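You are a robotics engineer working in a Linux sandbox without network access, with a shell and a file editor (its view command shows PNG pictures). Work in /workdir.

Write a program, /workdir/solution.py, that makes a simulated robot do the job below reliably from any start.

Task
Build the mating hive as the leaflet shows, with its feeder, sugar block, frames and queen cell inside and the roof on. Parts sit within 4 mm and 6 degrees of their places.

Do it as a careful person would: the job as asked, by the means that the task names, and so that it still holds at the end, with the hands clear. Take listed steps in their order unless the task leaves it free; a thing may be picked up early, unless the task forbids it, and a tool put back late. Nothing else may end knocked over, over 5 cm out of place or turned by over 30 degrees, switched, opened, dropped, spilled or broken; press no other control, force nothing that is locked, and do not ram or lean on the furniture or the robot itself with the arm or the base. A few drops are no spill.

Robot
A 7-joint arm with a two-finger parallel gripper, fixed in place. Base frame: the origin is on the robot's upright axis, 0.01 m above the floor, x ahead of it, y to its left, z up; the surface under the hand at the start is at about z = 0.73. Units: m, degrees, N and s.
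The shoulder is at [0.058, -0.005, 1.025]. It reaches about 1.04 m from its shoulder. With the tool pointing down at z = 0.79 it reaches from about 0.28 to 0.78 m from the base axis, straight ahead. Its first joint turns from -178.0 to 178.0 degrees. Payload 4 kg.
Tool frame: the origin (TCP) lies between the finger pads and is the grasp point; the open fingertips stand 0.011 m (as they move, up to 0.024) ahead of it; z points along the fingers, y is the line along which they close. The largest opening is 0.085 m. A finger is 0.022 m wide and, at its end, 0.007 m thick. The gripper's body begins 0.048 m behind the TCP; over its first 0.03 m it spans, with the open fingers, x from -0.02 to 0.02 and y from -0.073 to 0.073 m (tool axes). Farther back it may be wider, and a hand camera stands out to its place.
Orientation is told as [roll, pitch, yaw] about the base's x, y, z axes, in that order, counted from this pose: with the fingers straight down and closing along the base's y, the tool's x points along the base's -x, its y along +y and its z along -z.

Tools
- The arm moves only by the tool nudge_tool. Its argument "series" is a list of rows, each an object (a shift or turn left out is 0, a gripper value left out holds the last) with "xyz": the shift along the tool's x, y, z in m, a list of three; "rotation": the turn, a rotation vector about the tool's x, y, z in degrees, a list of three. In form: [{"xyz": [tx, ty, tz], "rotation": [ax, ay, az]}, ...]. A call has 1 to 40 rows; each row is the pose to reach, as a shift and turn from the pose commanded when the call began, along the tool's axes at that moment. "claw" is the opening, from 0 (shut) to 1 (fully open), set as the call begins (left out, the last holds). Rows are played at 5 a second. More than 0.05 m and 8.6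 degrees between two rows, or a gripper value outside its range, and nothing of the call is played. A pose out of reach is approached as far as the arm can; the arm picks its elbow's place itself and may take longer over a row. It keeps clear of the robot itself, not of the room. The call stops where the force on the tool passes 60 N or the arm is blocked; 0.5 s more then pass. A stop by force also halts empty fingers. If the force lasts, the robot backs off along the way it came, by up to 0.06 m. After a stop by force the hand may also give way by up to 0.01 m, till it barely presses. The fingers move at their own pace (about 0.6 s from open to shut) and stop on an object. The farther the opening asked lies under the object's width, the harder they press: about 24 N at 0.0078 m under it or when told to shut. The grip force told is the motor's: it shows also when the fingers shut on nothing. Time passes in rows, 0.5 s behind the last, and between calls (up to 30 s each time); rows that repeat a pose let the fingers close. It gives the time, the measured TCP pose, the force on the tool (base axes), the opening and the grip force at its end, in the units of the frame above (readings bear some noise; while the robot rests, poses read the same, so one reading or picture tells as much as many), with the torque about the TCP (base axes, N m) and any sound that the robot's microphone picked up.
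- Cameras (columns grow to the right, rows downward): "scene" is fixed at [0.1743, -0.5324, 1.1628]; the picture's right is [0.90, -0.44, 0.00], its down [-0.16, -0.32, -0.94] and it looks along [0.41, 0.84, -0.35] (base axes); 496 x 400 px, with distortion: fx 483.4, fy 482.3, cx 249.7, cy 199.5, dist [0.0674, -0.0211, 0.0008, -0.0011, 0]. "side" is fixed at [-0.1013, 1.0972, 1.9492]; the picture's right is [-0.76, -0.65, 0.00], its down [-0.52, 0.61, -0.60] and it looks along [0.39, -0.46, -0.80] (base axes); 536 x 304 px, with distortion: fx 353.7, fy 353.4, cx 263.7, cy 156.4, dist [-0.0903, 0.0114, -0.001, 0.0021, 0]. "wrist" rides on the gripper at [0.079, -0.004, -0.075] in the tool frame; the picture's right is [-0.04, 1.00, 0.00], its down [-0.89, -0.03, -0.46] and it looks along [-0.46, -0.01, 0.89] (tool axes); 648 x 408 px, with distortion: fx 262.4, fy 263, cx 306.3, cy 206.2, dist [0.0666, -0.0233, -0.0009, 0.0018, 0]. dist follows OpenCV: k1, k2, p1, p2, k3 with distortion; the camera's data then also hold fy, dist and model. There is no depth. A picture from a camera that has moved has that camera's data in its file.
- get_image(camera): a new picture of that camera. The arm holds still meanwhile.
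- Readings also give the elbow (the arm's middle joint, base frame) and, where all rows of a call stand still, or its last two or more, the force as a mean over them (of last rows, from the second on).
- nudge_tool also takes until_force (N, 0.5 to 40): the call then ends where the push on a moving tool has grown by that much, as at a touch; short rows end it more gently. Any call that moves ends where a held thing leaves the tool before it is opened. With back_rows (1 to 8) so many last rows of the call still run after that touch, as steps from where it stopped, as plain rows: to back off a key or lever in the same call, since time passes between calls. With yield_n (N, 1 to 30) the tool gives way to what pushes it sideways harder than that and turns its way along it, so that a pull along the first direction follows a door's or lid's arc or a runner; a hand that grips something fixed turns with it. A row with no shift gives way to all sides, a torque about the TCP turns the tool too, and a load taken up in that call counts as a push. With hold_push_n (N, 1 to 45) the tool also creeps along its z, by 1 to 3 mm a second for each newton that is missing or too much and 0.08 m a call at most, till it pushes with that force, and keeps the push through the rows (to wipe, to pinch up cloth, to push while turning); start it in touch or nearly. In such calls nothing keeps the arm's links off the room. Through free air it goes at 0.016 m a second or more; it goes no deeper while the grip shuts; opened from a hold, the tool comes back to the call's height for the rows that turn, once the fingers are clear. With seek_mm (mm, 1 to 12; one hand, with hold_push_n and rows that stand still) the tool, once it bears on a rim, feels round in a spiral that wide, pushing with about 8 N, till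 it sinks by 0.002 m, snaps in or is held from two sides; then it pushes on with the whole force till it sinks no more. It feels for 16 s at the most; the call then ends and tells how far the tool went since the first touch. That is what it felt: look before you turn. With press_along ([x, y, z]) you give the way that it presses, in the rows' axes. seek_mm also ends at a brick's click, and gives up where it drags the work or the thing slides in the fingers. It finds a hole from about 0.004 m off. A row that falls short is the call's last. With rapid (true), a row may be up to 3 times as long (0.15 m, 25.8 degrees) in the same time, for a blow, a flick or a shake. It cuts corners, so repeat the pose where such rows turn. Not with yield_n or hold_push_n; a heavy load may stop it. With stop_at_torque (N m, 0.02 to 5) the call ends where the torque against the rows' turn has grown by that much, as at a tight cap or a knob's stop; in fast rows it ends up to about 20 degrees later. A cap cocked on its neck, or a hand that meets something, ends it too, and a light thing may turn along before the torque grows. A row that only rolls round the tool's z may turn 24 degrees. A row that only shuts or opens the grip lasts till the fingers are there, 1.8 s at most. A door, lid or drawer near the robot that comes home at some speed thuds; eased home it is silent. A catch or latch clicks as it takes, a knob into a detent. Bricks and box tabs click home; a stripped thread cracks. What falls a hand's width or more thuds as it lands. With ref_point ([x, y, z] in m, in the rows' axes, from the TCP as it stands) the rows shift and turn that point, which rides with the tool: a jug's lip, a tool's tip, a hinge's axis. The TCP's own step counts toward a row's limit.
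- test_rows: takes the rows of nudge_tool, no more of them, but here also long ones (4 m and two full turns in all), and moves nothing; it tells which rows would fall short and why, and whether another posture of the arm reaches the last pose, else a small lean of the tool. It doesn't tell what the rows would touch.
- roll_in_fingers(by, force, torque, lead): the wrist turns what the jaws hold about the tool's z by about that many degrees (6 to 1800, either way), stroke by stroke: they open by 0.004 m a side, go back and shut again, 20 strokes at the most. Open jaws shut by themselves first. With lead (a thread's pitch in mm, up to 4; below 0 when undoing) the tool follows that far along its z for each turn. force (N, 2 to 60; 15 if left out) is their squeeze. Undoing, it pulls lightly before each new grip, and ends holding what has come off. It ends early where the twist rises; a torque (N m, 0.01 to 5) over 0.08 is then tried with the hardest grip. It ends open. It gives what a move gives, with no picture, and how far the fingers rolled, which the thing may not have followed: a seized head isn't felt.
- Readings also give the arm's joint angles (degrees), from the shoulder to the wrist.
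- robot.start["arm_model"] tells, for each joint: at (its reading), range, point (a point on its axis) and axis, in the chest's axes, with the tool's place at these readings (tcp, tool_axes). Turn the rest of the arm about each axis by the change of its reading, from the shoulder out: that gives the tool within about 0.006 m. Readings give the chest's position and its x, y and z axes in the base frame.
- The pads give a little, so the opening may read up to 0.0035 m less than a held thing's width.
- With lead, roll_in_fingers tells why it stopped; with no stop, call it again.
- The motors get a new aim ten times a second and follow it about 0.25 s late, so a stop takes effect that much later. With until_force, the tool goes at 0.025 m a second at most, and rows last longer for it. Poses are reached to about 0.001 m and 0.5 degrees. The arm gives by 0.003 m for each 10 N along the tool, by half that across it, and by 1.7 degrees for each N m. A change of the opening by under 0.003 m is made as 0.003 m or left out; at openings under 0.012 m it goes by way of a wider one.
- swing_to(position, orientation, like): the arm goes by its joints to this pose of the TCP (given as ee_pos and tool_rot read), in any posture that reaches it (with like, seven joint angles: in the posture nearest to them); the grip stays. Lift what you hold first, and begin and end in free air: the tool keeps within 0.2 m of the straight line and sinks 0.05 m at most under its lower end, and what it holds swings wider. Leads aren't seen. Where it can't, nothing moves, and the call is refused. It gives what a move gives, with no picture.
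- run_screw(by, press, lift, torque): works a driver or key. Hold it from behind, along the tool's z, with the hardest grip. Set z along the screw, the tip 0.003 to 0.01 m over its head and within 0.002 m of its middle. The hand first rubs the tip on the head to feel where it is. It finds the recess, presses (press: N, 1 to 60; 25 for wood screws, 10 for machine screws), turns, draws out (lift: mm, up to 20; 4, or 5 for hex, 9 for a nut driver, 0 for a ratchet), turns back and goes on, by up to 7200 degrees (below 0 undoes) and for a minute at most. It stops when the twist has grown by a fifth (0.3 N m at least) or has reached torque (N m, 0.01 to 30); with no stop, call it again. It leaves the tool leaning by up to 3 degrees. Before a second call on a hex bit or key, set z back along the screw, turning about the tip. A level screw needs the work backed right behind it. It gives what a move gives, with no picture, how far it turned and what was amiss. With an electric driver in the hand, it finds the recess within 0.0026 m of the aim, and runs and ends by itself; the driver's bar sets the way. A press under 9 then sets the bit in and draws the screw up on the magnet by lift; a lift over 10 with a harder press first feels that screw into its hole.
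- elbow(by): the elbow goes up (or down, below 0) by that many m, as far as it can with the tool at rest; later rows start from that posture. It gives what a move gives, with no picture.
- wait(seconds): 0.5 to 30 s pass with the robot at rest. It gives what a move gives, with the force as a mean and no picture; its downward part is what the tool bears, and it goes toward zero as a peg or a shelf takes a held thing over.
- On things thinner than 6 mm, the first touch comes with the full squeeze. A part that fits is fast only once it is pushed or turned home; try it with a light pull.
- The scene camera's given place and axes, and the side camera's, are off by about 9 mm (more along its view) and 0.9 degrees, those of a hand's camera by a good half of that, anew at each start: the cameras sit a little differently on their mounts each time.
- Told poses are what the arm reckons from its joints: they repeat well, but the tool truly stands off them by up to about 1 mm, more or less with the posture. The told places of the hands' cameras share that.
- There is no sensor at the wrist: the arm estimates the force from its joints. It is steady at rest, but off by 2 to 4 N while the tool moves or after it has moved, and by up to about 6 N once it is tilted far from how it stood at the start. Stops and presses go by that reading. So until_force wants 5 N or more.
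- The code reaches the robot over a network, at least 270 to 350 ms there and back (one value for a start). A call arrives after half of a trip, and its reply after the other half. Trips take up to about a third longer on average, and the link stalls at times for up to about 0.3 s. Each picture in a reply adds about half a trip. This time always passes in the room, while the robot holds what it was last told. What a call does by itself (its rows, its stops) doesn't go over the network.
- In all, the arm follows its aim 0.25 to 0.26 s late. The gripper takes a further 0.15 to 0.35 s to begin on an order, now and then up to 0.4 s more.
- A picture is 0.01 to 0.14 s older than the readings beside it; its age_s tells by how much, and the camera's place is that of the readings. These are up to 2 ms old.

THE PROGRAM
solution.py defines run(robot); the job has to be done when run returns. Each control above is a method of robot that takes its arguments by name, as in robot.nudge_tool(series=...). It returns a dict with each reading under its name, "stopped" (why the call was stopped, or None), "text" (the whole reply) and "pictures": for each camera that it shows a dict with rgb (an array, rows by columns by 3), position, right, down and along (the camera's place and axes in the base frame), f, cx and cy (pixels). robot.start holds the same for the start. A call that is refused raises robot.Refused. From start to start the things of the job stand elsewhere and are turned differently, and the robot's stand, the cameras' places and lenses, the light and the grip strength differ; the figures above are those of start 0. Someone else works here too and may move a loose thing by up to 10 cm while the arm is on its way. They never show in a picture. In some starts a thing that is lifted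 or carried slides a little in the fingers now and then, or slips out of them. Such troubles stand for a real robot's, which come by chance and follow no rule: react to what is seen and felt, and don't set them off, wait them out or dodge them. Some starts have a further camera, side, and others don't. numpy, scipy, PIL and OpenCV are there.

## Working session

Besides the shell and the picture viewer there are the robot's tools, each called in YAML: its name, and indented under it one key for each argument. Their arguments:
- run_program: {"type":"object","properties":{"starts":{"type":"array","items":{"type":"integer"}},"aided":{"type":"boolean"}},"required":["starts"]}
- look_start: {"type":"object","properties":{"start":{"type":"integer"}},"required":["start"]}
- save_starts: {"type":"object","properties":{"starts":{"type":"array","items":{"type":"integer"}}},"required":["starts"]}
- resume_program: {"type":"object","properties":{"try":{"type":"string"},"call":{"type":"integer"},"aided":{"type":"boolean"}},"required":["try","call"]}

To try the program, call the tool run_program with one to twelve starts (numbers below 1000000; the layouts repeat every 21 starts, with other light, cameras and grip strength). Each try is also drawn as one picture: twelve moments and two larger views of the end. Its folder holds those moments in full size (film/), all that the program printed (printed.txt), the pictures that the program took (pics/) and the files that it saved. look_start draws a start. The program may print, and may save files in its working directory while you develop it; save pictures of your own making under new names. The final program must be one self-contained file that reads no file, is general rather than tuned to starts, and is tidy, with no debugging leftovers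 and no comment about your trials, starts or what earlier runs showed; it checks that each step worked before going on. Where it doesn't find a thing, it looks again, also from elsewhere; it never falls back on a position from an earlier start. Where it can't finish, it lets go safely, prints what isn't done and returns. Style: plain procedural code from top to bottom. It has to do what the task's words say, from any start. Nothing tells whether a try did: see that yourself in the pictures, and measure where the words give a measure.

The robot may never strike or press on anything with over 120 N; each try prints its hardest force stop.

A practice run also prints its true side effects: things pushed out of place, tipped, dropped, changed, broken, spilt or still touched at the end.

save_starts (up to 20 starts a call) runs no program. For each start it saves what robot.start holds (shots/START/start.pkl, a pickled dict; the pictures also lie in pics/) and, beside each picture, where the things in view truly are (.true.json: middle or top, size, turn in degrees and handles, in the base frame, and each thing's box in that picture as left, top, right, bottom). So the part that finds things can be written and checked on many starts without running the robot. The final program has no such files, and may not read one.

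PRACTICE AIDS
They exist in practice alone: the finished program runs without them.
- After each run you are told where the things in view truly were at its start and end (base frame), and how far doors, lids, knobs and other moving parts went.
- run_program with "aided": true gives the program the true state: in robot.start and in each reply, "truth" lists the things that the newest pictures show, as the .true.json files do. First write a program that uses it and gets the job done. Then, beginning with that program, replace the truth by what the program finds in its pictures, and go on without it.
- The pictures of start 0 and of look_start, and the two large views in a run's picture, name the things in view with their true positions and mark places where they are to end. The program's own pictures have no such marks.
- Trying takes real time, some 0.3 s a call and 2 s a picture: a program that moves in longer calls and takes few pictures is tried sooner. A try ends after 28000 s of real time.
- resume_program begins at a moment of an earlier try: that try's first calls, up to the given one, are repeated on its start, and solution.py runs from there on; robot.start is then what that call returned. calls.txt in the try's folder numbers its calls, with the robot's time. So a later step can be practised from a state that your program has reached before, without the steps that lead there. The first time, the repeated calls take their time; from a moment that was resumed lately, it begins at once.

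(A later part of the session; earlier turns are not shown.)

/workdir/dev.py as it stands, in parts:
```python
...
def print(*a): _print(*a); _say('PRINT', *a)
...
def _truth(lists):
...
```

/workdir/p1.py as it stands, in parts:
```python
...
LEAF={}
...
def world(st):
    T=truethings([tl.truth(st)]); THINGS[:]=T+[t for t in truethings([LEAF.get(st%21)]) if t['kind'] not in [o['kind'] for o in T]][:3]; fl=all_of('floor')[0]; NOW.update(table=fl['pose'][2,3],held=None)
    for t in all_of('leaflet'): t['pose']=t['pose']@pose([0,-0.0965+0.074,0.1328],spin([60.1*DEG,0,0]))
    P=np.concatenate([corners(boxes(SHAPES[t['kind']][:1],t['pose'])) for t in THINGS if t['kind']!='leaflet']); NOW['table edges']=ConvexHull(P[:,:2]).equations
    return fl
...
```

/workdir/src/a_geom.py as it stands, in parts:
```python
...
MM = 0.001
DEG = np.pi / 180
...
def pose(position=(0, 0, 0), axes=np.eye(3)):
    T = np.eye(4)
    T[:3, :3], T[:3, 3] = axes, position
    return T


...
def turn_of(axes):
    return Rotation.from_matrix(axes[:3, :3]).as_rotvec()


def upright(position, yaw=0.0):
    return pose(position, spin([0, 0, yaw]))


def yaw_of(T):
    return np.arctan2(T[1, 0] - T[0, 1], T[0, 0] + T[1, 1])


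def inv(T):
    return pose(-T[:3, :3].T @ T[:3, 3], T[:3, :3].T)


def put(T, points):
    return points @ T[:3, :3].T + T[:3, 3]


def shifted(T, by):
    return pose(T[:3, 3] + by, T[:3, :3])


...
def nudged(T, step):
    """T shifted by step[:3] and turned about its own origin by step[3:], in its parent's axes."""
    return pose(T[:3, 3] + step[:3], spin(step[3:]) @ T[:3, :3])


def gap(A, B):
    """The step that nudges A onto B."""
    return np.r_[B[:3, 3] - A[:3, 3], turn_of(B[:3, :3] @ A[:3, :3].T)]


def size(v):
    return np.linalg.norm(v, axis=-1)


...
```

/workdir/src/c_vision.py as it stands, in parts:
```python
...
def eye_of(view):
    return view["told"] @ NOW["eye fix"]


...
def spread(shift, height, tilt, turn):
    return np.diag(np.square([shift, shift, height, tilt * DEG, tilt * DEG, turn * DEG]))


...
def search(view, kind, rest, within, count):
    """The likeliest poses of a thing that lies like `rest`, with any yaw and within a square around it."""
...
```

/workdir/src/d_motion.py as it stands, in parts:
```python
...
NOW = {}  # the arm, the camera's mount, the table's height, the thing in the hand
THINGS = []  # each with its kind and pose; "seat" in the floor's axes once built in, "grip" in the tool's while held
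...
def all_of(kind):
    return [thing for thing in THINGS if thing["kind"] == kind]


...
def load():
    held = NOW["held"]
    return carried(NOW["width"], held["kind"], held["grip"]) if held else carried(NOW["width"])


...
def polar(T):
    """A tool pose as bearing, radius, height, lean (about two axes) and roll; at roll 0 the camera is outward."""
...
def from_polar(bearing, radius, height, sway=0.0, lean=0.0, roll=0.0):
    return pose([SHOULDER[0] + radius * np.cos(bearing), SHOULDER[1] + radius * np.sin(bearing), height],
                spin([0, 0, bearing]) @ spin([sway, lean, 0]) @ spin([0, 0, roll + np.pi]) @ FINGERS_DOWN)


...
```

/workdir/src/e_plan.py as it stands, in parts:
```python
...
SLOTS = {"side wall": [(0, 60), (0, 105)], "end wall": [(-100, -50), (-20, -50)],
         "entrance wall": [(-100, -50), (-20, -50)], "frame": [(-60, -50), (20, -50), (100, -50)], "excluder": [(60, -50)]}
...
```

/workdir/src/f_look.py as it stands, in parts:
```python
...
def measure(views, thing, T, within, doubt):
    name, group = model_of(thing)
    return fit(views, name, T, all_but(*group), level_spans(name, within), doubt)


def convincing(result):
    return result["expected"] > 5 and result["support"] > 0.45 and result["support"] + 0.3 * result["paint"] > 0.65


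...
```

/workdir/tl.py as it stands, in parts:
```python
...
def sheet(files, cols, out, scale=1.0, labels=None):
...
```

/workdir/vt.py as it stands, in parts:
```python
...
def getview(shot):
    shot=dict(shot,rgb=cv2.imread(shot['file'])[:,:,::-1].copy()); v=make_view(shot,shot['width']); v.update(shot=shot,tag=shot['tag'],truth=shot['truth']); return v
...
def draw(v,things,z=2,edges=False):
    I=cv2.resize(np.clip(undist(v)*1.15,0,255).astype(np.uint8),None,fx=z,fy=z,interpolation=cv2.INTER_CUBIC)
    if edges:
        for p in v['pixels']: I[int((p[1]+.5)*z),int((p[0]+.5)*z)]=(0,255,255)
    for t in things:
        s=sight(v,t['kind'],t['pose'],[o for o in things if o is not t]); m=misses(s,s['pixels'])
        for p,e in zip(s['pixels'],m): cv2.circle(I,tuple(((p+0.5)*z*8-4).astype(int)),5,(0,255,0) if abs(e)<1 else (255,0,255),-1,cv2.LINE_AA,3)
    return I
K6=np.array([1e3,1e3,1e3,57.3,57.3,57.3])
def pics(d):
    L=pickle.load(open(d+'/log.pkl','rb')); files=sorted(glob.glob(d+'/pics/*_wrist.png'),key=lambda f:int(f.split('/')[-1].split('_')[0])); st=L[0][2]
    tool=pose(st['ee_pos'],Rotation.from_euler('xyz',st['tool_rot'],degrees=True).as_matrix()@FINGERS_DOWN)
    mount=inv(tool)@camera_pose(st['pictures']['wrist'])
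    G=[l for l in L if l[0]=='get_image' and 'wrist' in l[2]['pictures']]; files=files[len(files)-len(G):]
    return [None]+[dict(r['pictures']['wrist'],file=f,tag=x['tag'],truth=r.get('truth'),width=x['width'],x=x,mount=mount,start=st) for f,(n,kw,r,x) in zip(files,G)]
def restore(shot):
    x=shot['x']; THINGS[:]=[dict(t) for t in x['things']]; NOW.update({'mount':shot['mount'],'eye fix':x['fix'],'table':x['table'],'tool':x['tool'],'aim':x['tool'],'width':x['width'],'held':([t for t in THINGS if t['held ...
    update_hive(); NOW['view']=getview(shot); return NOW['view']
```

```bash
cd /workdir && for f in vt.py d1.py p3.py tl.py; do echo "--- $f"; cat $f; done; ls runs | tail -20; ls runs/012_start5 | head; ls runs/012_start5/pics | head -30
```

```text
--- vt.py
import os; os.environ['OMP_NUM_THREADS']='1'; os.environ['OPENBLAS_NUM_THREADS']='1'
import glob, pickle, sys, time, tl
for _f in sorted(glob.glob('/workdir/src/*.py')): exec(compile(open(_f).read(),_f,'exec'))
np.set_printoptions(precision=2,suppress=True,linewidth=170)
KIND={'hive floor':'floor','notched hive wall':'side wall','entrance wall':'entrance wall','end wall':'end wall','comb frame':'frame','queen excluder':'excluder','hive feeder':'feeder','sugar block':'sugar block','inner cover':'cover','queen cell':'queen cell','feed hole bung':'bung','hive roof':'roof','plug block':'plug block','hive parts stand':'stand','leaflet':'leaflet'}
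def loadrun(d,build=True):
    L=pickle.load(open(d+'/log.pkl','rb')); files=sorted(glob.glob(d+'/pics/*_wrist.png')); st=L[0][2]; V=[]
    tool=pose(st['ee_pos'],Rotation.from_euler('xyz',st['tool_rot'],degrees=True).as_matrix()@FINGERS_DOWN)
    NOW['mount']=inv(tool)@camera_pose(st['pictures']['wrist']); NOW['eye fix']=np.eye(4)
    G=[l for l in L if l[0]=='get_image' and 'wrist' in l[2]['pictures']]; files=files[len(files)-len(G):]
    for f,(n,kw,r,x) in zip(files,G):
        shot=dict(r['pictures']['wrist'],file=f,tag=x['tag'],truth=r.get('truth'),width=x['width']); V.append(getview(shot) if build else shot)
    return L,V
def getview(shot):
    shot=dict(shot,rgb=cv2.imread(shot['file'])[:,:,::-1].copy()); v=make_view(shot,shot['width']); v.update(shot=shot,tag=shot['tag'],truth=shot['truth']); return v
def truethings(lists):
    T={}
    for l in lists:
        for t in l or []:
            if t['name'] in KIND:
                k=KIND[t['name']]; P=upright(np.r_[t['centre'][:2],t['foot_top_z'][0]],t['yaw']*DEG)
                if k=='floor': P=P@pose([0.016,0,0])
                T[k,round(t['centre'][0],2),round(t['centre'][1],2)]=dict(kind=k,pose=P,t=t)
    return list(T.values())
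def undist(v):
    s=v['shot']; return cv2.undistort(s['rgb'],v['lens'],np.array(s['dist'],float))[:,:,::-1]
def draw(v,things,z=2,edges=False):
    I=cv2.resize(np.clip(undist(v)*1.15,0,255).astype(np.uint8),None,fx=z,fy=z,interpolation=cv2.INTER_CUBIC)
    if edges:
        for p in v['pixels']: I[int((p[1]+.5)*z),int((p[0]+.5)*z)]=(0,255,255)
    for t in things:
        s=sight(v,t['kind'],t['pose'],[o for o in things if o is not t]); m=misses(s,s['pixels'])
        for p,e in zip(s['pixels'],m): cv2.circle(I,tuple(((p+0.5)*z*8-4).astype(int)),5,(0,255,0) if abs(e)<1 else (255,0,255),-1,cv2.LINE_AA,3)
    return I
K6=np.array([1e3,1e3,1e3,57.3,57.3,57.3])
def pics(d):
    L=pickle.load(open(d+'/log.pkl','rb')); files=sorted(glob.glob(d+'/pics/*_wrist.png'),key=lambda f:int(f.split('/')[-1].split('_')[0])); st=L[0][2]
    tool=pose(st['ee_pos'],Rotation.from_euler('xyz',st['tool_rot'],degrees=True).as_matrix()@FINGERS_DOWN)
    mount=inv(tool)@camera_pose(st['pictures']['wrist'])
    G=[l for l in L if l[0]=='get_image' and 'wrist' in l[2]['pictures']]; files=files[len(files)-len(G):]
    return [None]+[dict(r['pictures']['wrist'],file=f,tag=x['tag'],truth=r.get('truth'),width=x['width'],x=x,mount=mount,start=st) for f,(n,kw,r,x) in zip(files,G)]
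def restore(shot):
    x=shot['x']; THINGS[:]=[dict(t) for t in x['things']]; NOW.update({'mount':shot['mount'],'eye fix':x['fix'],'table':x['table'],'tool':x['tool'],'aim':x['tool'],'width':x['width'],'held':([t for t in THINGS if t['held']]+[None])[0]})
    update_hive(); NOW['view']=getview(shot); return NOW['view']
--- d1.py
exec(open('vt.py').read())
np.set_printoptions(precision=1,floatmode='fixed')
exec(open('dev.py').read().split('_KIND=')[1].split('class _Log')[0].join(['_KIND=','']))
R=[]
def trace(w,*a): R[:]=a[1]
def err(t,TT,dz):
    c=[q for q in TT if q['kind']==t['kind']]
    if not c: return None
    q=min(c,key=lambda q:size(q['pose'][:3,3]-t['pose'][:3,3])); g=gap(q['pose'],t['pose'])*K6
    s=360/symmetries(t['kind'],np.eye(4)); a=0 if t['kind'] in ROUND else (np.degrees(yaw_of(t['pose']@inv(q['pose'])))+s/2)%s-s/2
    return np.r_[g[:3],a]
S={}
for d in sys.argv[1:]:
    P=pics(d); TT=_truth([P[1]['start'].get('truth')]+[p['truth'] for p in P[1:11]]); restore(P[11]); fix,table=NOW['eye fix'],NOW['table']
    V=[getview(p) for p in P[1:11]]; sc=P[1]['start']['pictures']['scene']
    NOW.update(bearing=polar(pose(sc['position']+np.array(sc['along'])*(0.8-sc['position'][2])/sc['along'][2]))[0],held=None); t0=time.time(); out=[]
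    for stage in (0,1):
        THINGS[:]=[]; update_hive(); NOW.update({'eye fix':fix if stage else np.eye(4),'table':table if stage else 0.73})
        for k in WANTED if stage else WANTED[:2]:
            ok=discover(V if stage else V[:5],k,spread(0.01,0.001,0.2,4) if stage else spread(0.01,0.008,0.5,4))
            if not ok: out.append('%d MISSING %s %s'%(stage,k,['%.2f/%d/%.2f'%(r['support'],r['expected'],r['paint']) for r in R[:3]])); continue
            e=err(THINGS[-1],TT,0); b=max(R,key=merit); o=[merit(r) for r in R if size(r['pose'][:3,3]-b['pose'][:3,3])>0.02 and k not in('frame','side wall') or k in ONE_WAY and size(gap(r['pose'],b['pose'])[3:])>1]
            S.setdefault((stage,k),[]).append([b['support'],b['paint'],merit(b),max(o+[0])])
            if e is None or size(e[:3])>(3 if stage and k!='leaflet' else 15) or abs(e[3])>2: out.append('%d %s %s'%(stage,k,e))
    print(d[5:],'%.0fs'%(time.time()-t0),out,flush=True)
for k,v in S.items(): v=np.array(v)*100; print(k,'min sup/paint/merit',v.min(0)[:3].astype(int),'rival',int(v.max(0)[3]),end='; ')
--- p3.py
import sys; A=sys.argv[1:]; __name__='x'
exec(open('p1.py').read())
rng=np.random.default_rng(int(A[0]))
for st in map(int,A[1:]):
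  out=[]
  for n,kind,r in ((0,'feeder',1),(0,'feeder',3),(1,'sugar block',1)):
    fl=world(st); t=all_of(kind)[0]; t0=time.time()
    if n: f=all_of('feeder')[0]; P=hive_places(STEPS[0])[0]; f['seat']=P['seat']; f['pose']=pose_of(P)
    for _ in range(300):
        T=upright(t['pose'][:3,3]+np.r_[rng.normal(size=2)*0.04,0],rng.uniform(0,6.28))@rests(kind)[r]
        if clearance(boxes(SHAPES[kind],T),boxes_of(all_but(t))[1:])>0.003: break
    t['pose']=T; s=kind[:4]+str(r)
    for k in range(6):
        m=move_for(STEPS[n],True)
        if not m: s+=' XXX'; break
        t['pose']=pose_of(m['place']); s+=' %.0f'%m['cost']
        if not m['parking']: break
    out.append(s+' (%.0fs)'%(time.time()-t0))
  print(st,' | '.join(out),flush=True)
--- tl.py
import cv2, numpy as np, pickle, json, glob, os, sys
def sheet(files, cols, out, scale=1.0, labels=None):
    ims=[cv2.imread(f) if isinstance(f,str) else f for f in files]
    ims=[cv2.resize(i,None,fx=scale,fy=scale,interpolation=cv2.INTER_CUBIC) for i in ims]
    h=max(i.shape[0] for i in ims); w=max(i.shape[1] for i in ims)
    rows=(len(ims)+cols-1)//cols
    S=np.zeros((rows*h,cols*w,3),np.uint8)
    for k,i in enumerate(ims):
        r,c=divmod(k,cols); S[r*h:r*h+i.shape[0],c*w:c*w+i.shape[1]]=i
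        cv2.putText(S,str(labels[k] if labels else k),(c*w+4,r*h+18),0,0.6,(0,0,255),2)
    cv2.imwrite(out,S)
def cam_R(p):
    R=np.array([p['right'],p['down'],p['along']],float)
    U,_,V=np.linalg.svd(R); return U@V
def proj(p,X):
    X=np.atleast_2d(X); c=(X-np.array(p['position']))@cam_R(p).T
    x=c[:,0]/c[:,2]; y=c[:,1]/c[:,2]; k1,k2,p1,p2,k3=p['dist']; r=x*x+y*y
    g=1+k1*r+k2*r*r+k3*r**3
    return np.c_[p['f']*(x*g+2*p1*x*y+p2*(r+2*x*x))+p['cx'], p['fy']*(y*g+p1*(r+2*y*y)+2*p2*x*y)+p['cy']]
def ray(p,uv):
    K=np.array([[p['f'],0,p['cx']],[0,p['fy'],p['cy']],[0,0,1]])
    n=cv2.undistortPointsIter(np.array(uv,float).reshape(-1,1,2),K,np.array(p['dist'],float),None,None,(3,50,1e-9)).reshape(-1,2)
    return np.c_[n,np.ones(len(n))]@cam_R(p)
def onz(p,uv,z):
    d=ray(p,uv); o=np.array(p['position']); return o+d*((z-o[2])/d[:,2])[:,None]
def load(f):
    p=json.load(open(f.replace('.png','.json'))); p['rgb']=cv2.imread(f)[:,:,::-1].copy(); return p
def start(i): return pickle.load(open(f'shots/{i}/start.pkl','rb'))
def truth(i):
    T={}
    for c in ('scene','wrist','side'):
        f=f'shots/{i}/pics/000_{c}.true.json'
        if os.path.exists(f):
            for t in json.load(open(f))['things']: T[(t['name'],tuple(t['centre']))]=t
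    return list(T.values())
009_start1
009_start10
009_start11
009_start13
009_start2
009_start3
009_start4
009_start5
009_start6
009_start7
009_start9
010_start0
010_start16
010_start2
010_start3
011_start5
012_start11
012_start5
012_start7
012_start9
calls.txt
film
film.png
log.pkl
pics
printed.txt
solution.py
trace.txt
000_scene.json
000_scene.png
000_side.json
000_side.png
000_wrist.json
000_wrist.png
006_wrist.json
006_wrist.png
009_wrist.json
009_wrist.png
011_wrist.json
011_wrist.png
014_wrist.json
014_wrist.png
016_wrist.json
016_wrist.png
019_wrist.json
019_wrist.png
021_wrist.json
021_wrist.png
024_wrist.json
024_wrist.png
028_wrist.json
028_wrist.png
030_wrist.json
030_wrist.png
035_wrist.json
035_wrist.png
039_wrist.json
039_wrist.png
```

View /workdir/start0/pics/000_scene.png

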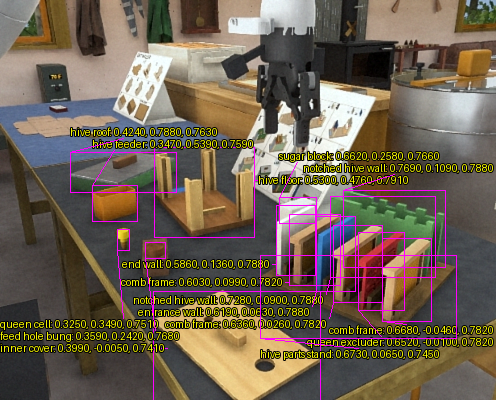

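```bash
cd /workdir && cat > t.py <<'E'
exec(open('vt.py').read())
P=pics('runs/012_start7')
tl.sheet([p['file'] for p in P[1:7]],2,'v/a.png',1.0)
E
python t.py; cat p1.py
```

```text
exec(open('vt.py').read())
LEAF={}
for d in glob.glob('runs/0*_start*'):
    try: L=pickle.load(open(d+'/log.pkl','rb'))
    except Exception: continue
    if isinstance(L[0],tuple): LEAF.setdefault(int(d.split('start')[1])%21,[]).extend(t for l in L for t in l[2].get('truth') or [] if t['name'] in('leaflet','hive parts stand','plug block'))
def world(st):
    T=truethings([tl.truth(st)]); THINGS[:]=T+[t for t in truethings([LEAF.get(st%21)]) if t['kind'] not in [o['kind'] for o in T]][:3]; fl=all_of('floor')[0]; NOW.update(table=fl['pose'][2,3],held=None)
    for t in all_of('leaflet'): t['pose']=t['pose']@pose([0,-0.0965+0.074,0.1328],spin([60.1*DEG,0,0]))
    P=np.concatenate([corners(boxes(SHAPES[t['kind']][:1],t['pose'])) for t in THINGS if t['kind']!='leaflet']); NOW['table edges']=ConvexHull(P[:,:2]).equations
    return fl
def dry(st,fl):
    out=[]
    SS=steps_in_order()
    for n,step in enumerate(SS):
        kind=step[0]; s=kind[:4]
        if not all_of(kind): continue
        for k in range(4):
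            m=next_move(SS[n:])
            if not m: s+=' XXX'; t=[t for t in all_of(kind) if 'seat' not in t][0]; P=hive_places(step)[0]; break
            t=m['thing']; P=m['place']; G=m['grasp']['tool']; s+=' %.0f/%.0f%s'%(m['cost'],np.degrees(np.arccos(-G[2,2])),'*' if m['grasp']['width']!=GRIPS[kind][0]['width'] else '')
            if 'way' in m: s+=' PSLIDE by %s %s'%(t['kind'],(gap(m['way'][0],m['way'][-1])*K6)[[0,1,5]].round()); relocate(fl,m['way'][-1]); continue
            t['pose']=pose_of(P)
            if not m.get('parking'): break
            s+=' P'+(P['base'] or {'kind':'t'})['kind'][0]
        t['seat']=P['seat']; t['pose']=pose_of(P); out.append(s)
    return out
if __name__=='__main__':
  for st in map(int,sys.argv[1:] or range(21)):
    t0=time.time(); fl=world(st); print(st,'L' if all_of('leaflet') else '-',' | '.join(o for o in dry(st,fl) if 'X' in o or 'P' in o or '*' in o or int(o.split()[1].split('/')[0])>6),'%.0fs'%(time.time()-t0))
```

View /workdir/v/a.png

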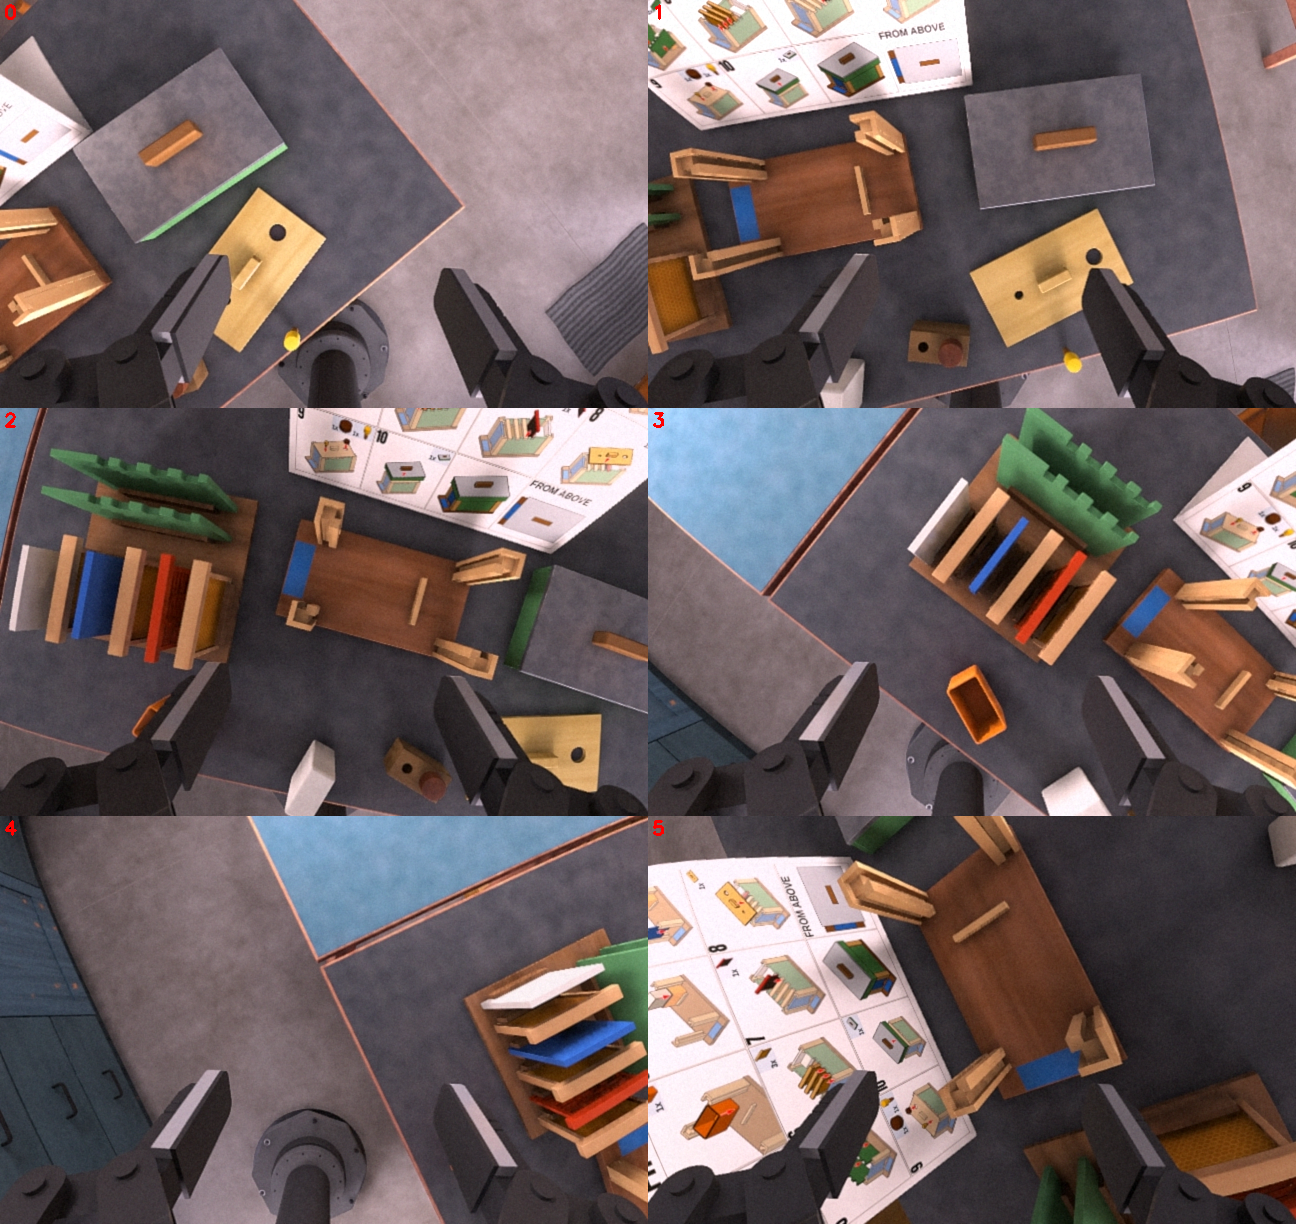

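```bash
cd /workdir && cat > t.py <<'E'
__name__='x'
exec(open('p1.py').read())
np.set_printoptions(precision=0)
for st in range(41):
    fl=world(st); s=all_of('stand'); l=all_of('leaflet'); o=''
    if s:
        for t in sorted(THINGS,key=lambda t:t['kind']):
            if t['kind'] in SLOTS and t['kind']!='frame':
                T=inv(s[0]['pose'])@t['pose']; o+=' %s(%d,%d,%d)'%(t['kind'][:3],round(T[0,3]*1e3),round(T[1,3]*1e3),round(yaw_of(T)/DEG))
    if l:
        T=l[0]['pose']; p=polar(T); o+=' LEAF r %.2f facing %d floor dist %.2f'%(p[1],(np.degrees(np.arctan2(T[1,1],T[0,1])-p[0])+180)%360-180,size((T-fl['pose'])[:2,3]))
    if st<21 or st%3==0: print(st,o)
E
python t.py
```

```text
0  end(-100,-51,-180) ent(-20,-50,-180) exc(60,-50,-180) sid(0,60,-180) sid(-1,106,-180) LEAF r 0.88 facing -33 floor dist 0.26
1  end(-100,-49,180) ent(-20,-50,180) exc(60,-50,180) sid(0,61,180) sid(0,105,180) LEAF r 0.87 facing -1 floor dist 0.26
2  end(-100,-50,180) ent(-20,-50,180) exc(60,-50,-2) sid(0,59,180) sid(0,105,1) LEAF r 0.84 facing 4 floor dist 0.26
3  end(-21,-50,-180) ent(-100,-50,-180) exc(59,-50,-2) sid(0,61,-180) sid(0,105,-180) LEAF r 0.82 facing -4 floor dist 0.28
4  end(-100,-50,180) ent(-21,-51,180) exc(59,-51,180) sid(15,38,-176) sid(-12,85,177) LEAF r 0.82 facing -4 floor dist 0.29
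5  end(-19,-50,180) ent(-99,-50,180) exc(61,-50,180) sid(-1,60,180) sid(-1,106,180) LEAF r 1.03 facing 2 floor dist 0.33
6  end(-20,-50,0) ent(-100,-51,0) exc(60,-49,-180) sid(-1,60,-180) sid(-1,106,-180) LEAF r 0.85 facing -1 floor dist 0.32
7  end(-101,-57,180) ent(-21,-50,180) exc(60,-51,1) sid(0,60,180) sid(0,105,180) LEAF r 0.86 facing -4 floor dist 0.21
8 
9  end(-100,-48,1) ent(-20,-48,180) exc(61,-48,180) sid(1,62,180) sid(1,107,180) LEAF r 0.88 facing 2 floor dist 0.28
10  end(-21,-49,0) ent(-100,-49,0) exc(60,-50,179) sid(-9,36,178) sid(1,106,180) LEAF r 0.91 facing -9 floor dist 0.32
11  end(-20,-50,180) ent(-100,-51,180) exc(61,-50,180) sid(0,60,180) sid(0,105,180) LEAF r 0.96 facing 2 floor dist 0.26
12 
13  end(-100,-49,-180) ent(-20,-49,-180) exc(60,-50,-180) sid(1,60,-180) sid(1,105,-180) LEAF r 0.89 facing 4 floor dist 0.31
14 
15 
16  end(-99,-51,0) ent(-19,-50,-180) exc(61,-49,-1) sid(0,59,-180) sid(-1,104,-180) LEAF r 0.90 facing 11 floor dist 0.33
17 
18 
19  end(-20,-50,180) ent(-100,-50,180) exc(60,-50,180) sid(0,60,180) sid(-1,105,180)
20  end(-101,-49,180) ent(-21,-49,180) exc(59,-50,180) sid(0,60,180) sid(0,105,180)
21  end(-100,-51,-180) ent(-20,-50,-180) exc(60,-50,-180) sid(0,60,-180) sid(-1,106,-180) LEAF r 0.88 facing -33 floor dist 0.26
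24  end(-21,-50,-180) ent(-100,-50,-180) exc(59,-50,-2) sid(0,61,-180) sid(0,105,-180) LEAF r 0.82 facing -4 floor dist 0.28
27  end(-20,-50,0) ent(-100,-51,0) exc(60,-49,-180) sid(-1,60,-180) sid(-1,106,-180) LEAF r 0.85 facing -1 floor dist 0.32
30  end(-100,-48,1) ent(-20,-48,180) exc(61,-48,180) sid(1,62,180) sid(1,107,180) LEAF r 0.88 facing 2 floor dist 0.28
33 
36 
39 
```

```bash
cd /workdir && cat > t.py <<'E'
__name__='x'
exec(open('p1.py').read())
np.set_printoptions(precision=0)
for st in range(41):
    fl=world(st); pl=[t for t in THINGS if t['kind'] in SLOTS]; best=None
    for t in pl:
        for x,y in SLOTS[t['kind']]:
            for a in (0,np.pi):
                S=t['pose']@inv(upright(np.array([x,y,8])*MM,a))
                e=[min(size((inv(S)@q['pose'])[:2,3]*1e3-s) for s in SLOTS[q['kind']]) for q in pl]
                sc=sum(min(x,5) for x in e)
                if best is None or sc<best[0]: best=sc,S,e
    o=''
    for q,e in zip(pl,best[2]):
        T=inv(best[1])@q['pose']
        if e>3 or q['t']['tilt']>1: o+=' %s(%d,%d,%d,%d tilt %s)'%(q['kind'][:3],*np.round(T[:3,3]*1e3),round(yaw_of(T)/DEG),q['t']['tilt'])
    for q in THINGS:
        if q['kind'] not in SLOTS and q['kind']!='leaflet' and (q['t']['tilt']>1 or abs(q['pose'][2,3]-NOW['table'])>0.002) and not (q['kind']=='bung' and abs(q['pose'][2,3]-NOW['table']-0.028)<0.002): o+=' [%s z%d tilt %s]'%(q['kind'],(q['pose'][2,3]-NOW['table'])*1e3,q['t']['tilt'])
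        if q['kind']=='bung' and abs(q['pose'][2,3]-NOW['table'])<0.002: o+=' [bung on table]'
    if o: print(st,len(pl),o)
E
python t.py
```

```text
4 8  sid(15,39,8,-176 tilt 0) sid(-12,85,8,177 tilt 0)
7 8  end(-100,-57,8,180 tilt 0)
10 8  sid(-9,35,8,178 tilt 0)
14 8  sid(13,61,8,-179 tilt 0)
15 8  sid(-11,60,8,180 tilt 0) end(-20,-39,8,180 tilt 0)
18 8  sid(-12,38,8,178 tilt 0) ent(-101,-60,8,180 tilt 0)
25 8  sid(15,39,8,-176 tilt 0) sid(-11,86,8,177 tilt 0)
28 8  end(-101,-58,8,180 tilt 0)
31 8  sid(-9,35,8,178 tilt 0)
35 8  sid(12,60,8,-179 tilt 0)
36 8  sid(-11,60,8,180 tilt 0) end(-20,-39,8,180 tilt 0)
39 8  sid(-13,37,8,179 tilt 0) ent(-100,-63,8,-179 tilt 0)
```

```bash
cd /workdir && cat > t.py <<'E'
exec(open('vt.py').read())
exec(open('dev.py').read().split('_KIND=')[1].split('class _Log')[0].join(['_KIND=','']))
np.set_printoptions(precision=0)
ims=[]
for d in ('runs/012_start7','runs/012_start5'):
    P=pics(d); restore(P[11]); V=[getview(p) for p in P[1:11]]; NOW['held']=None
    L=all_of('leaflet')[0]; sc=P[1]['start']['pictures']['scene']
    NOW.update(bearing=polar(pose(sc['position']+np.array(sc['along'])*(0.8-sc['position'][2])/sc['along'][2]))[0])
    rest=shifted(USUAL['leaflet'][0],from_polar(NOW["bearing"], 0.55, NOW["table"])[:3, 3])
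    for v in V:
        print([('%.2f'%s,(gap(L['pose'],T)*K6)[[0,1,5]]) for s,T in search(v,'leaflet',rest,0.7,2)])
    r=measure(V,L,L['pose'],0.012,spread(0.01,0.001,0.2,4)); print(r['support'],r['expected'],r['paint'],gap(L['pose'],r['pose'])*K6)
    S=all_of('stand')[0]; r=measure(V,S,S['pose'],0.012,spread(0.01,0.001,0.2,4)); print(r['support'],r['expected'],r['paint'],gap(S['pose'],r['pose'])*K6)
    ims+=[draw(V[k],THINGS,1) for k in (2,3)]
tl.sheet(ims,2,'v/a.png')
E
python t.py | sed 's/array//g'
```

```text
Traceback (most recent call last):
  File "/workdir/t.py", line 7, in <module>
    L=all_of('leaflet')[0]; sc=P[1]['start']['pictures']['scene']
      ~~~~~~~~~~~~~~~~~^^^
IndexError: list index out of range
```

View /workdir/v/a.png

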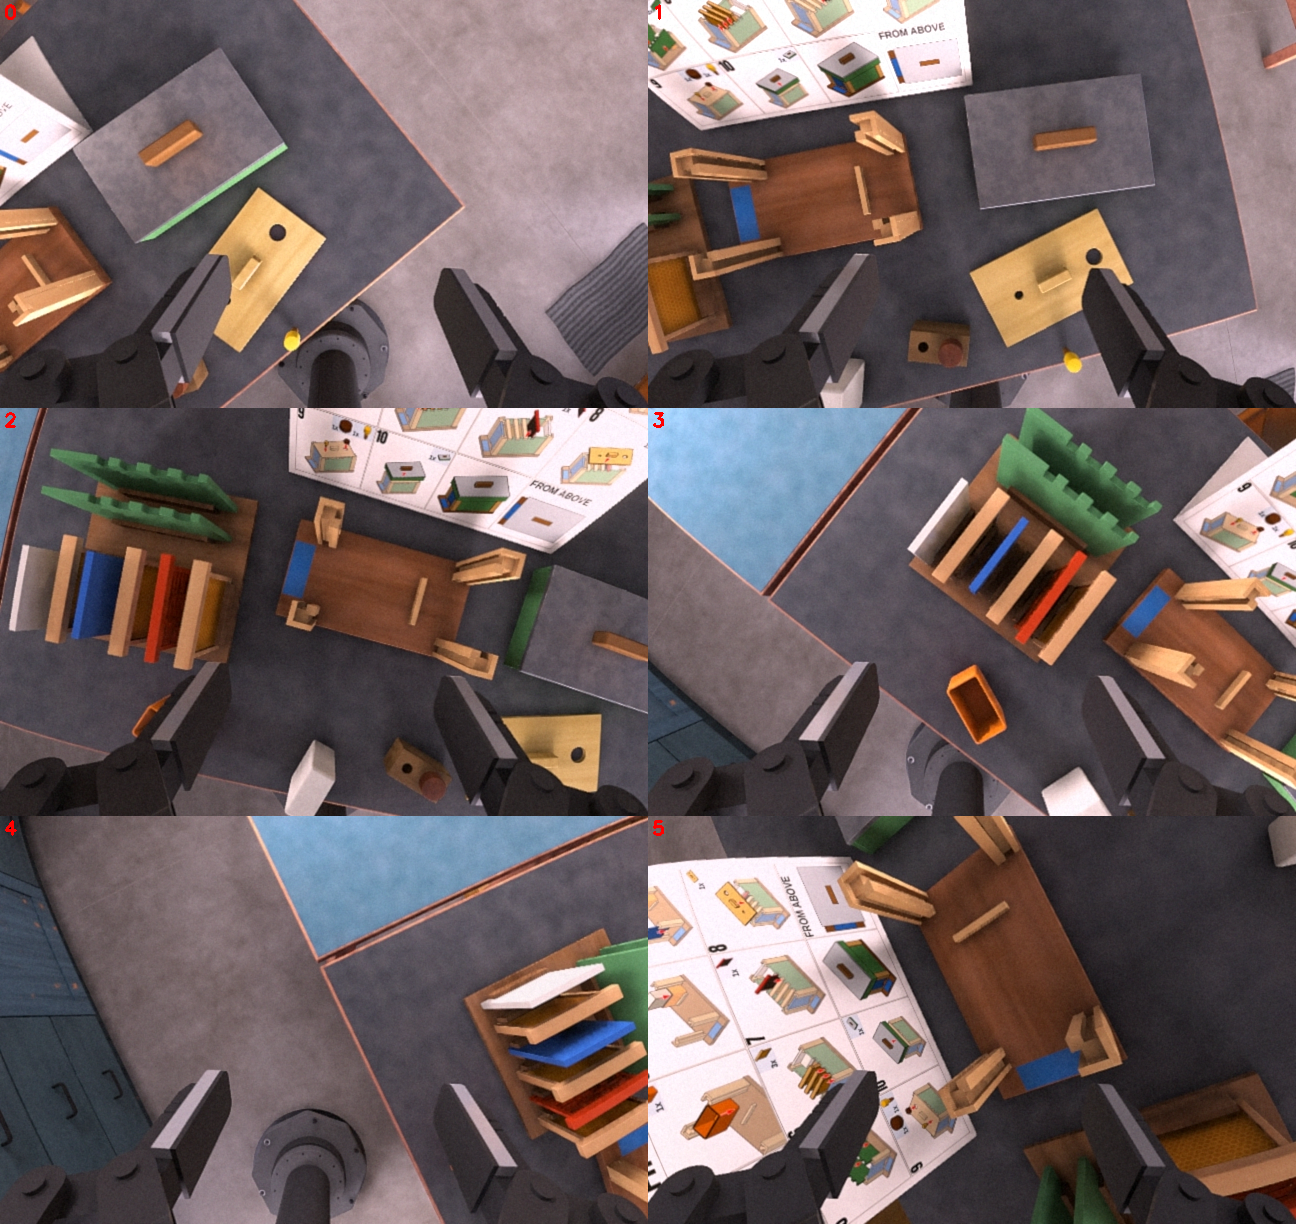

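```bash
cd /workdir && python - <<'E'
import glob,pickle
LEAF={}
for d in sorted(glob.glob('runs/0*_start*')):
    try: L=pickle.load(open(d+'/log.pkl','rb'))
    except Exception: continue
    if isinstance(L[0],tuple):
        for t in [t for l in L for t in l[2].get('truth') or [] if t['name']=='leaflet'][:1]: LEAF[int(d.split('start')[1])%21]=t
pickle.dump(LEAF,open('leaf.pkl','wb')); print(sorted(LEAF)); print(LEAF[7])
E
cat > t.py <<'E'
exec(open('vt.py').read())
exec(open('dev.py').read().split('_KIND=')[1].split('class _Log')[0].join(['_KIND=','']))
np.set_printoptions(precision=0)
ims=[]; LEAF=pickle.load(open('leaf.pkl','rb'))
for n in (7,5):
    d='runs/012_start%d'%n
    P=pics(d); restore(P[11]); V=[getview(p) for p in P[1:11]]; NOW['held']=None
    if not all_of('leaflet'): THINGS+=_truth([[LEAF[n]]])
    L=all_of('leaflet')[0]; sc=P[1]['start']['pictures']['scene']
    NOW.update(bearing=polar(pose(sc['position']+np.array(sc['along'])*(0.8-sc['position'][2])/sc['along'][2]))[0])
    rest=shifted(USUAL['leaflet'][0],from_polar(NOW["bearing"], 0.55, NOW["table"])[:3, 3])
    for v in V:
        print([('%.2f'%s,(gap(L['pose'],T)*K6)[[0,1,5]]) for s,T in search(v,'leaflet',rest,0.7,2)])
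    r=measure(V,L,L['pose'],0.012,spread(0.01,0.001,0.2,4)); print(r['support'],r['expected'],r['paint'],gap(L['pose'],r['pose'])*K6)
    S=all_of('stand')[0]; r=measure(V,S,S['pose'],0.012,spread(0.01,0.001,0.2,4)); print(r['support'],r['expected'],r['paint'],gap(S['pose'],r['pose'])*K6)
    ims+=[draw(V[k],THINGS,1) for k in (2,3)]
tl.sheet(ims,2,'v/a.png')
E
python t.py | sed 's/array//g'
```

```text
[0, 1, 2, 3, 4, 5, 6, 7, 9, 10, 11, 13, 16]
{'name': 'leaflet', 'centre': [0.92, -0.196, 0.865], 'size': [0.42, 0.193, 0.265], 'yaw': -107.0, 'tilt': 0, 'foot_top_z': [0.732, 0.998]}
[('0.43', ([-634., -469.,   95.])), ('0.42', ([-610., -475.,   95.]))]
[('0.38', ([-52.,  23., 175.])), ('0.37', ([-61.,   2., 175.]))]
[('0.40', ([ -64.,   38., -161.])), ('0.38', ([-82., -19., 179.]))]
[('0.30', ([-391.,  536.,    6.])), ('0.29', ([-403.,  479.,    4.]))]
[('0.30', ([-127.,  755.,   94.])), ('0.30', ([-181.,  767.,   94.]))]
[('0.32', ([158., -10.,  80.])), ('0.32', ([  83., -340.,   55.]))]
[('0.49', ([-13., 140., 178.])), ('0.47', ([  8., 197., 178.]))]
[('0.23', ([-139.,   14., -180.])), ('0.23', ([-10., -31.,  -0.]))]
[('0.50', ([ -85.,  -88., -167.])), ('0.50', ([ -73.,    2., -169.]))]
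[('0.31', ([-130.,   56., -180.])), ('0.31', ([260., 233., -55.]))]
0.9781115446674743 793.9364392942225 0.9676511954992968 [-1. -1.  1. -0. -0.  0.]
0.7346442507436648 1314.666375393643 0.9369731031714171 [-0. -0.  0.  0.  0. -0.]
[('0.36', ([-609., -469.,  177.])), ('0.36', ([-609., -445.,  177.]))]
[('0.36', ([-603., -376., -180.])), ('0.36', ([-600., -412., -180.]))]
[('0.31', ([-609., -283., -180.])), ('0.31', ([-612., -247., -180.]))]
[('0.33', ([-552.,  131.,   -0.])), ('0.32', ([-555.,  164.,   -0.]))]
[('0.22', ([-504.,  443.,  179.])), ('0.22', ([-501.,  374.,  179.]))]
[('0.31', ([171., -37.,  85.])), ('0.30', ([ -3., -28.,  -0.]))]
[('0.51', ([-729., -340.,  103.])), ('0.49', ([-783., -289.,   93.]))]
[('0.31', ([-606., -280., -180.])), ('0.31', ([-612., -202., -180.]))]
[('0.29', ([-636.,  122., -180.])), ('0.28', ([-633.,   86., -180.]))]
[('0.55', ([-837.,    2.,   87.])), ('0.53', ([-816.,    2.,   88.]))]
0.6401055505928476 557.8212738145097 0.8880275624461671 [-5. -4.  1.  0. -0.  0.]
0.699918753032645 1104.6268391105468 0.9127066115702479 [ 1. -1.  1.  0.  0.  0.]
```

```bash
cd /workdir && cat > c1.py <<'E'
exec(open('vt.py').read())
exec(open('dev.py').read().split('_KIND=')[1].split('class _Log')[0].join(['_KIND=','']))
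np.set_printoptions(precision=1,floatmode='fixed')
def bundle(views,things,free=1.0,extra=0.3):
    obs=[]
    for i,t in enumerate(things):
        for v in views:
            r=measure([v],t,t['pose'],0.006,spread(0.01,0.01,2,2))
            if convincing(r) and r['expected']>60: obs.append((v,i,inv(eye_of(v))@r['pose'],np.linalg.cholesky(np.linalg.inv(4*r['doubt']+spread(extra*MM,extra*MM,0.05,0.05))).T))
    fix=NOW['eye fix']; n=7+3*len(things)
    def errors(x):
        P=[nudged(t['pose'],np.r_[free*x[7+3*i:9+3*i],x[6],0,0,x[9+3*i]]) for i,t in enumerate(things)]; m=nudged(fix,x[:6])
        return np.concatenate([W@gap(P[i],v['told']@m@C) for v,i,C,W in obs]+[gap(np.eye(4),m)/np.repeat([0.004,0.8*DEG],3)])
    x=np.zeros(n)
    for _ in range(3):
        l=errors(x); x=x+np.linalg.lstsq(np.array([l-errors(x+1e-5*e) for e in np.eye(n)]).T/1e-5,l,rcond=None)[0]
    return nudged(fix,x[:6]),x[6],len(obs),np.sqrt(np.mean(errors(x)**2))
for d in sys.argv[1:]:
    P=pics(d); restore(P[11]); V=[getview(p) for p in P[1:11]]; NOW['held']=None; z=NOW['table']
    THINGS[:]=[dict(kind=t['kind'],pose=t['pose']) for t in _truth([P[1]['start'].get('truth')]+[p['truth'] for p in P[1:11]])]
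    big=[t for t in THINGS if t['kind'] in('floor','roof','cover','stand')]; fl=all_of('floor')
    def show(name,f,*r): print(' ',name,put(NOW['mount']@f@inv(NOW['mount']),np.array([0,0,0.05]))*1e3-[0,0,50],turn_of(f)/DEG*10,'dz %.1f'%(r[0]*1e3),r[1:])
    print(d); show('now  ',NOW['eye fix'],z-fl[0]['pose'][2,3]); show('cal5 ',*bundle(V[5:],fl)); show('floor',*bundle(V,fl)); show('big  ',*bundle(V,big)); show('true ',*bundle(V,big,0))
E
python c1.py runs/012_*
```

```text
runs/012_start11
  now   [-5.3  2.0 -0.9] [-7.5  0.7  5.4] dz 0.7 ()
  cal5  [-5.4  1.9 -0.7] [-7.2  0.2  6.9] dz 0.6 (5, np.float64(0.5702256919965569))
  floor [-5.3  1.9 -1.0] [-7.9  0.6  5.9] dz 0.8 (8, np.float64(0.6293837422672517))
  big   [-5.2  2.0 -0.9] [-8.2  0.7  5.8] dz 0.7 (21, np.float64(0.6127340125117852))
  true  [-5.3  1.9 -1.4] [-8.5  0.5  5.8] dz 1.0 (21, np.float64(0.7977515067658822))
runs/012_start5
  now   [-4.1 -7.2 13.9] [ 0.8 -1.0 -2.3] dz 0.3 ()
  cal5  [-4.1 -7.2 14.6] [ 1.0  0.5 -4.4] dz -0.2 (5, np.float64(1.434225619377926))
  floor [-4.2 -7.1 14.7] [ 1.3  0.5 -4.9] dz -0.3 (9, np.float64(1.2013912805051943))
  big   [-4.4 -7.3 14.7] [ 1.2  1.0 -5.1] dz -0.2 (26, np.float64(0.9772023649604247))
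  true  [-4.0 -7.5 16.2] [ 1.3  0.1 -6.1] dz -1.8 (26, np.float64(1.8343351270507888))
runs/012_start7
  now   [-2.2 -3.7  6.6] [ 1.6 -4.4  2.8] dz 0.4 ()
  cal5  [-2.3 -3.6  6.7] [ 1.9 -4.3  2.5] dz 0.3 (5, np.float64(0.5294562913661631))
  floor [-2.4 -3.6  6.6] [ 2.2 -4.1  1.9] dz 0.4 (9, np.float64(0.5695043473946793))
  big   [-2.3 -3.6  6.6] [ 2.0 -4.3  1.9] dz 0.4 (25, np.float64(0.580974838090788))
  true  [-2.2 -3.7  6.9] [ 2.1 -4.5  1.8] dz 0.2 (25, np.float64(0.6938427385370342))
runs/012_start9
  now   [  5.4   1.2 -12.8] [-1.1 -2.2  4.2] dz -0.3 ()
  cal5  [  5.4   1.1 -12.8] [-1.0 -2.1  4.8] dz -0.4 (5, np.float64(0.9171728677158473))
  floor [  5.3   1.1 -12.7] [-0.5 -2.2  4.6] dz -0.5 (9, np.float64(0.8359423890802984))
  big   [  5.4   1.1 -12.8] [-0.6 -2.3  4.8] dz -0.3 (29, np.float64(0.6353473164631895))
  true  [  5.6   1.2 -11.5] [-0.2 -2.4  4.8] dz -1.7 (29, np.float64(0.9915754292276789))
```

```bash
cd /workdir && sed -e "s/^    print(d); show.*/    print(d); L0=V[0]['lens'].copy()\n    for k in (0.99,0.995,1,1.005,1.01):\n        for v in V: v['lens']=L0@np.diag([k,k,1])\n        show(str(k),*bundle(V,big))/" c1.py > t.py && python t.py runs/012_start5 runs/012_start9 | sed 's/np.float64//'
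```

```text
runs/012_start5
  0.99 [-5.4 -7.1 17.0] [ 0.5  0.9 -5.1] dz 0.2 (26, (1.2047821879524536))
  0.995 [-4.9 -7.2 15.8] [ 0.9  0.9 -5.1] dz 0.0 (26, (1.044064185563673))
  1 [-4.4 -7.3 14.7] [ 1.2  1.0 -5.1] dz -0.2 (26, (0.9772023649604247))
  1.005 [-3.9 -7.3 13.6] [ 1.4  1.0 -5.1] dz -0.4 (26, (1.0754459022536524))
  1.01 [-3.4 -7.3 12.3] [ 1.6  1.0 -5.1] dz -0.4 (26, (1.1416366217758407))
runs/012_start9
  0.99 [  4.1   1.5 -10.4] [-0.2 -2.7  5.0] dz 0.0 (28, (0.8732410416148332))
  0.995 [  4.7   1.3 -11.5] [-0.4 -2.6  5.0] dz -0.3 (29, (0.7903048824660266))
  1 [  5.4   1.1 -12.8] [-0.6 -2.3  4.8] dz -0.3 (29, (0.6353473164631895))
  1.005 [  6.1   1.0 -13.8] [-0.8 -2.2  4.8] dz -0.6 (29, (0.6847803550307778))
  1.01 [  6.7   0.8 -14.7] [-1.0 -1.8  4.9] dz -1.0 (29, (0.9646765405070942))
```

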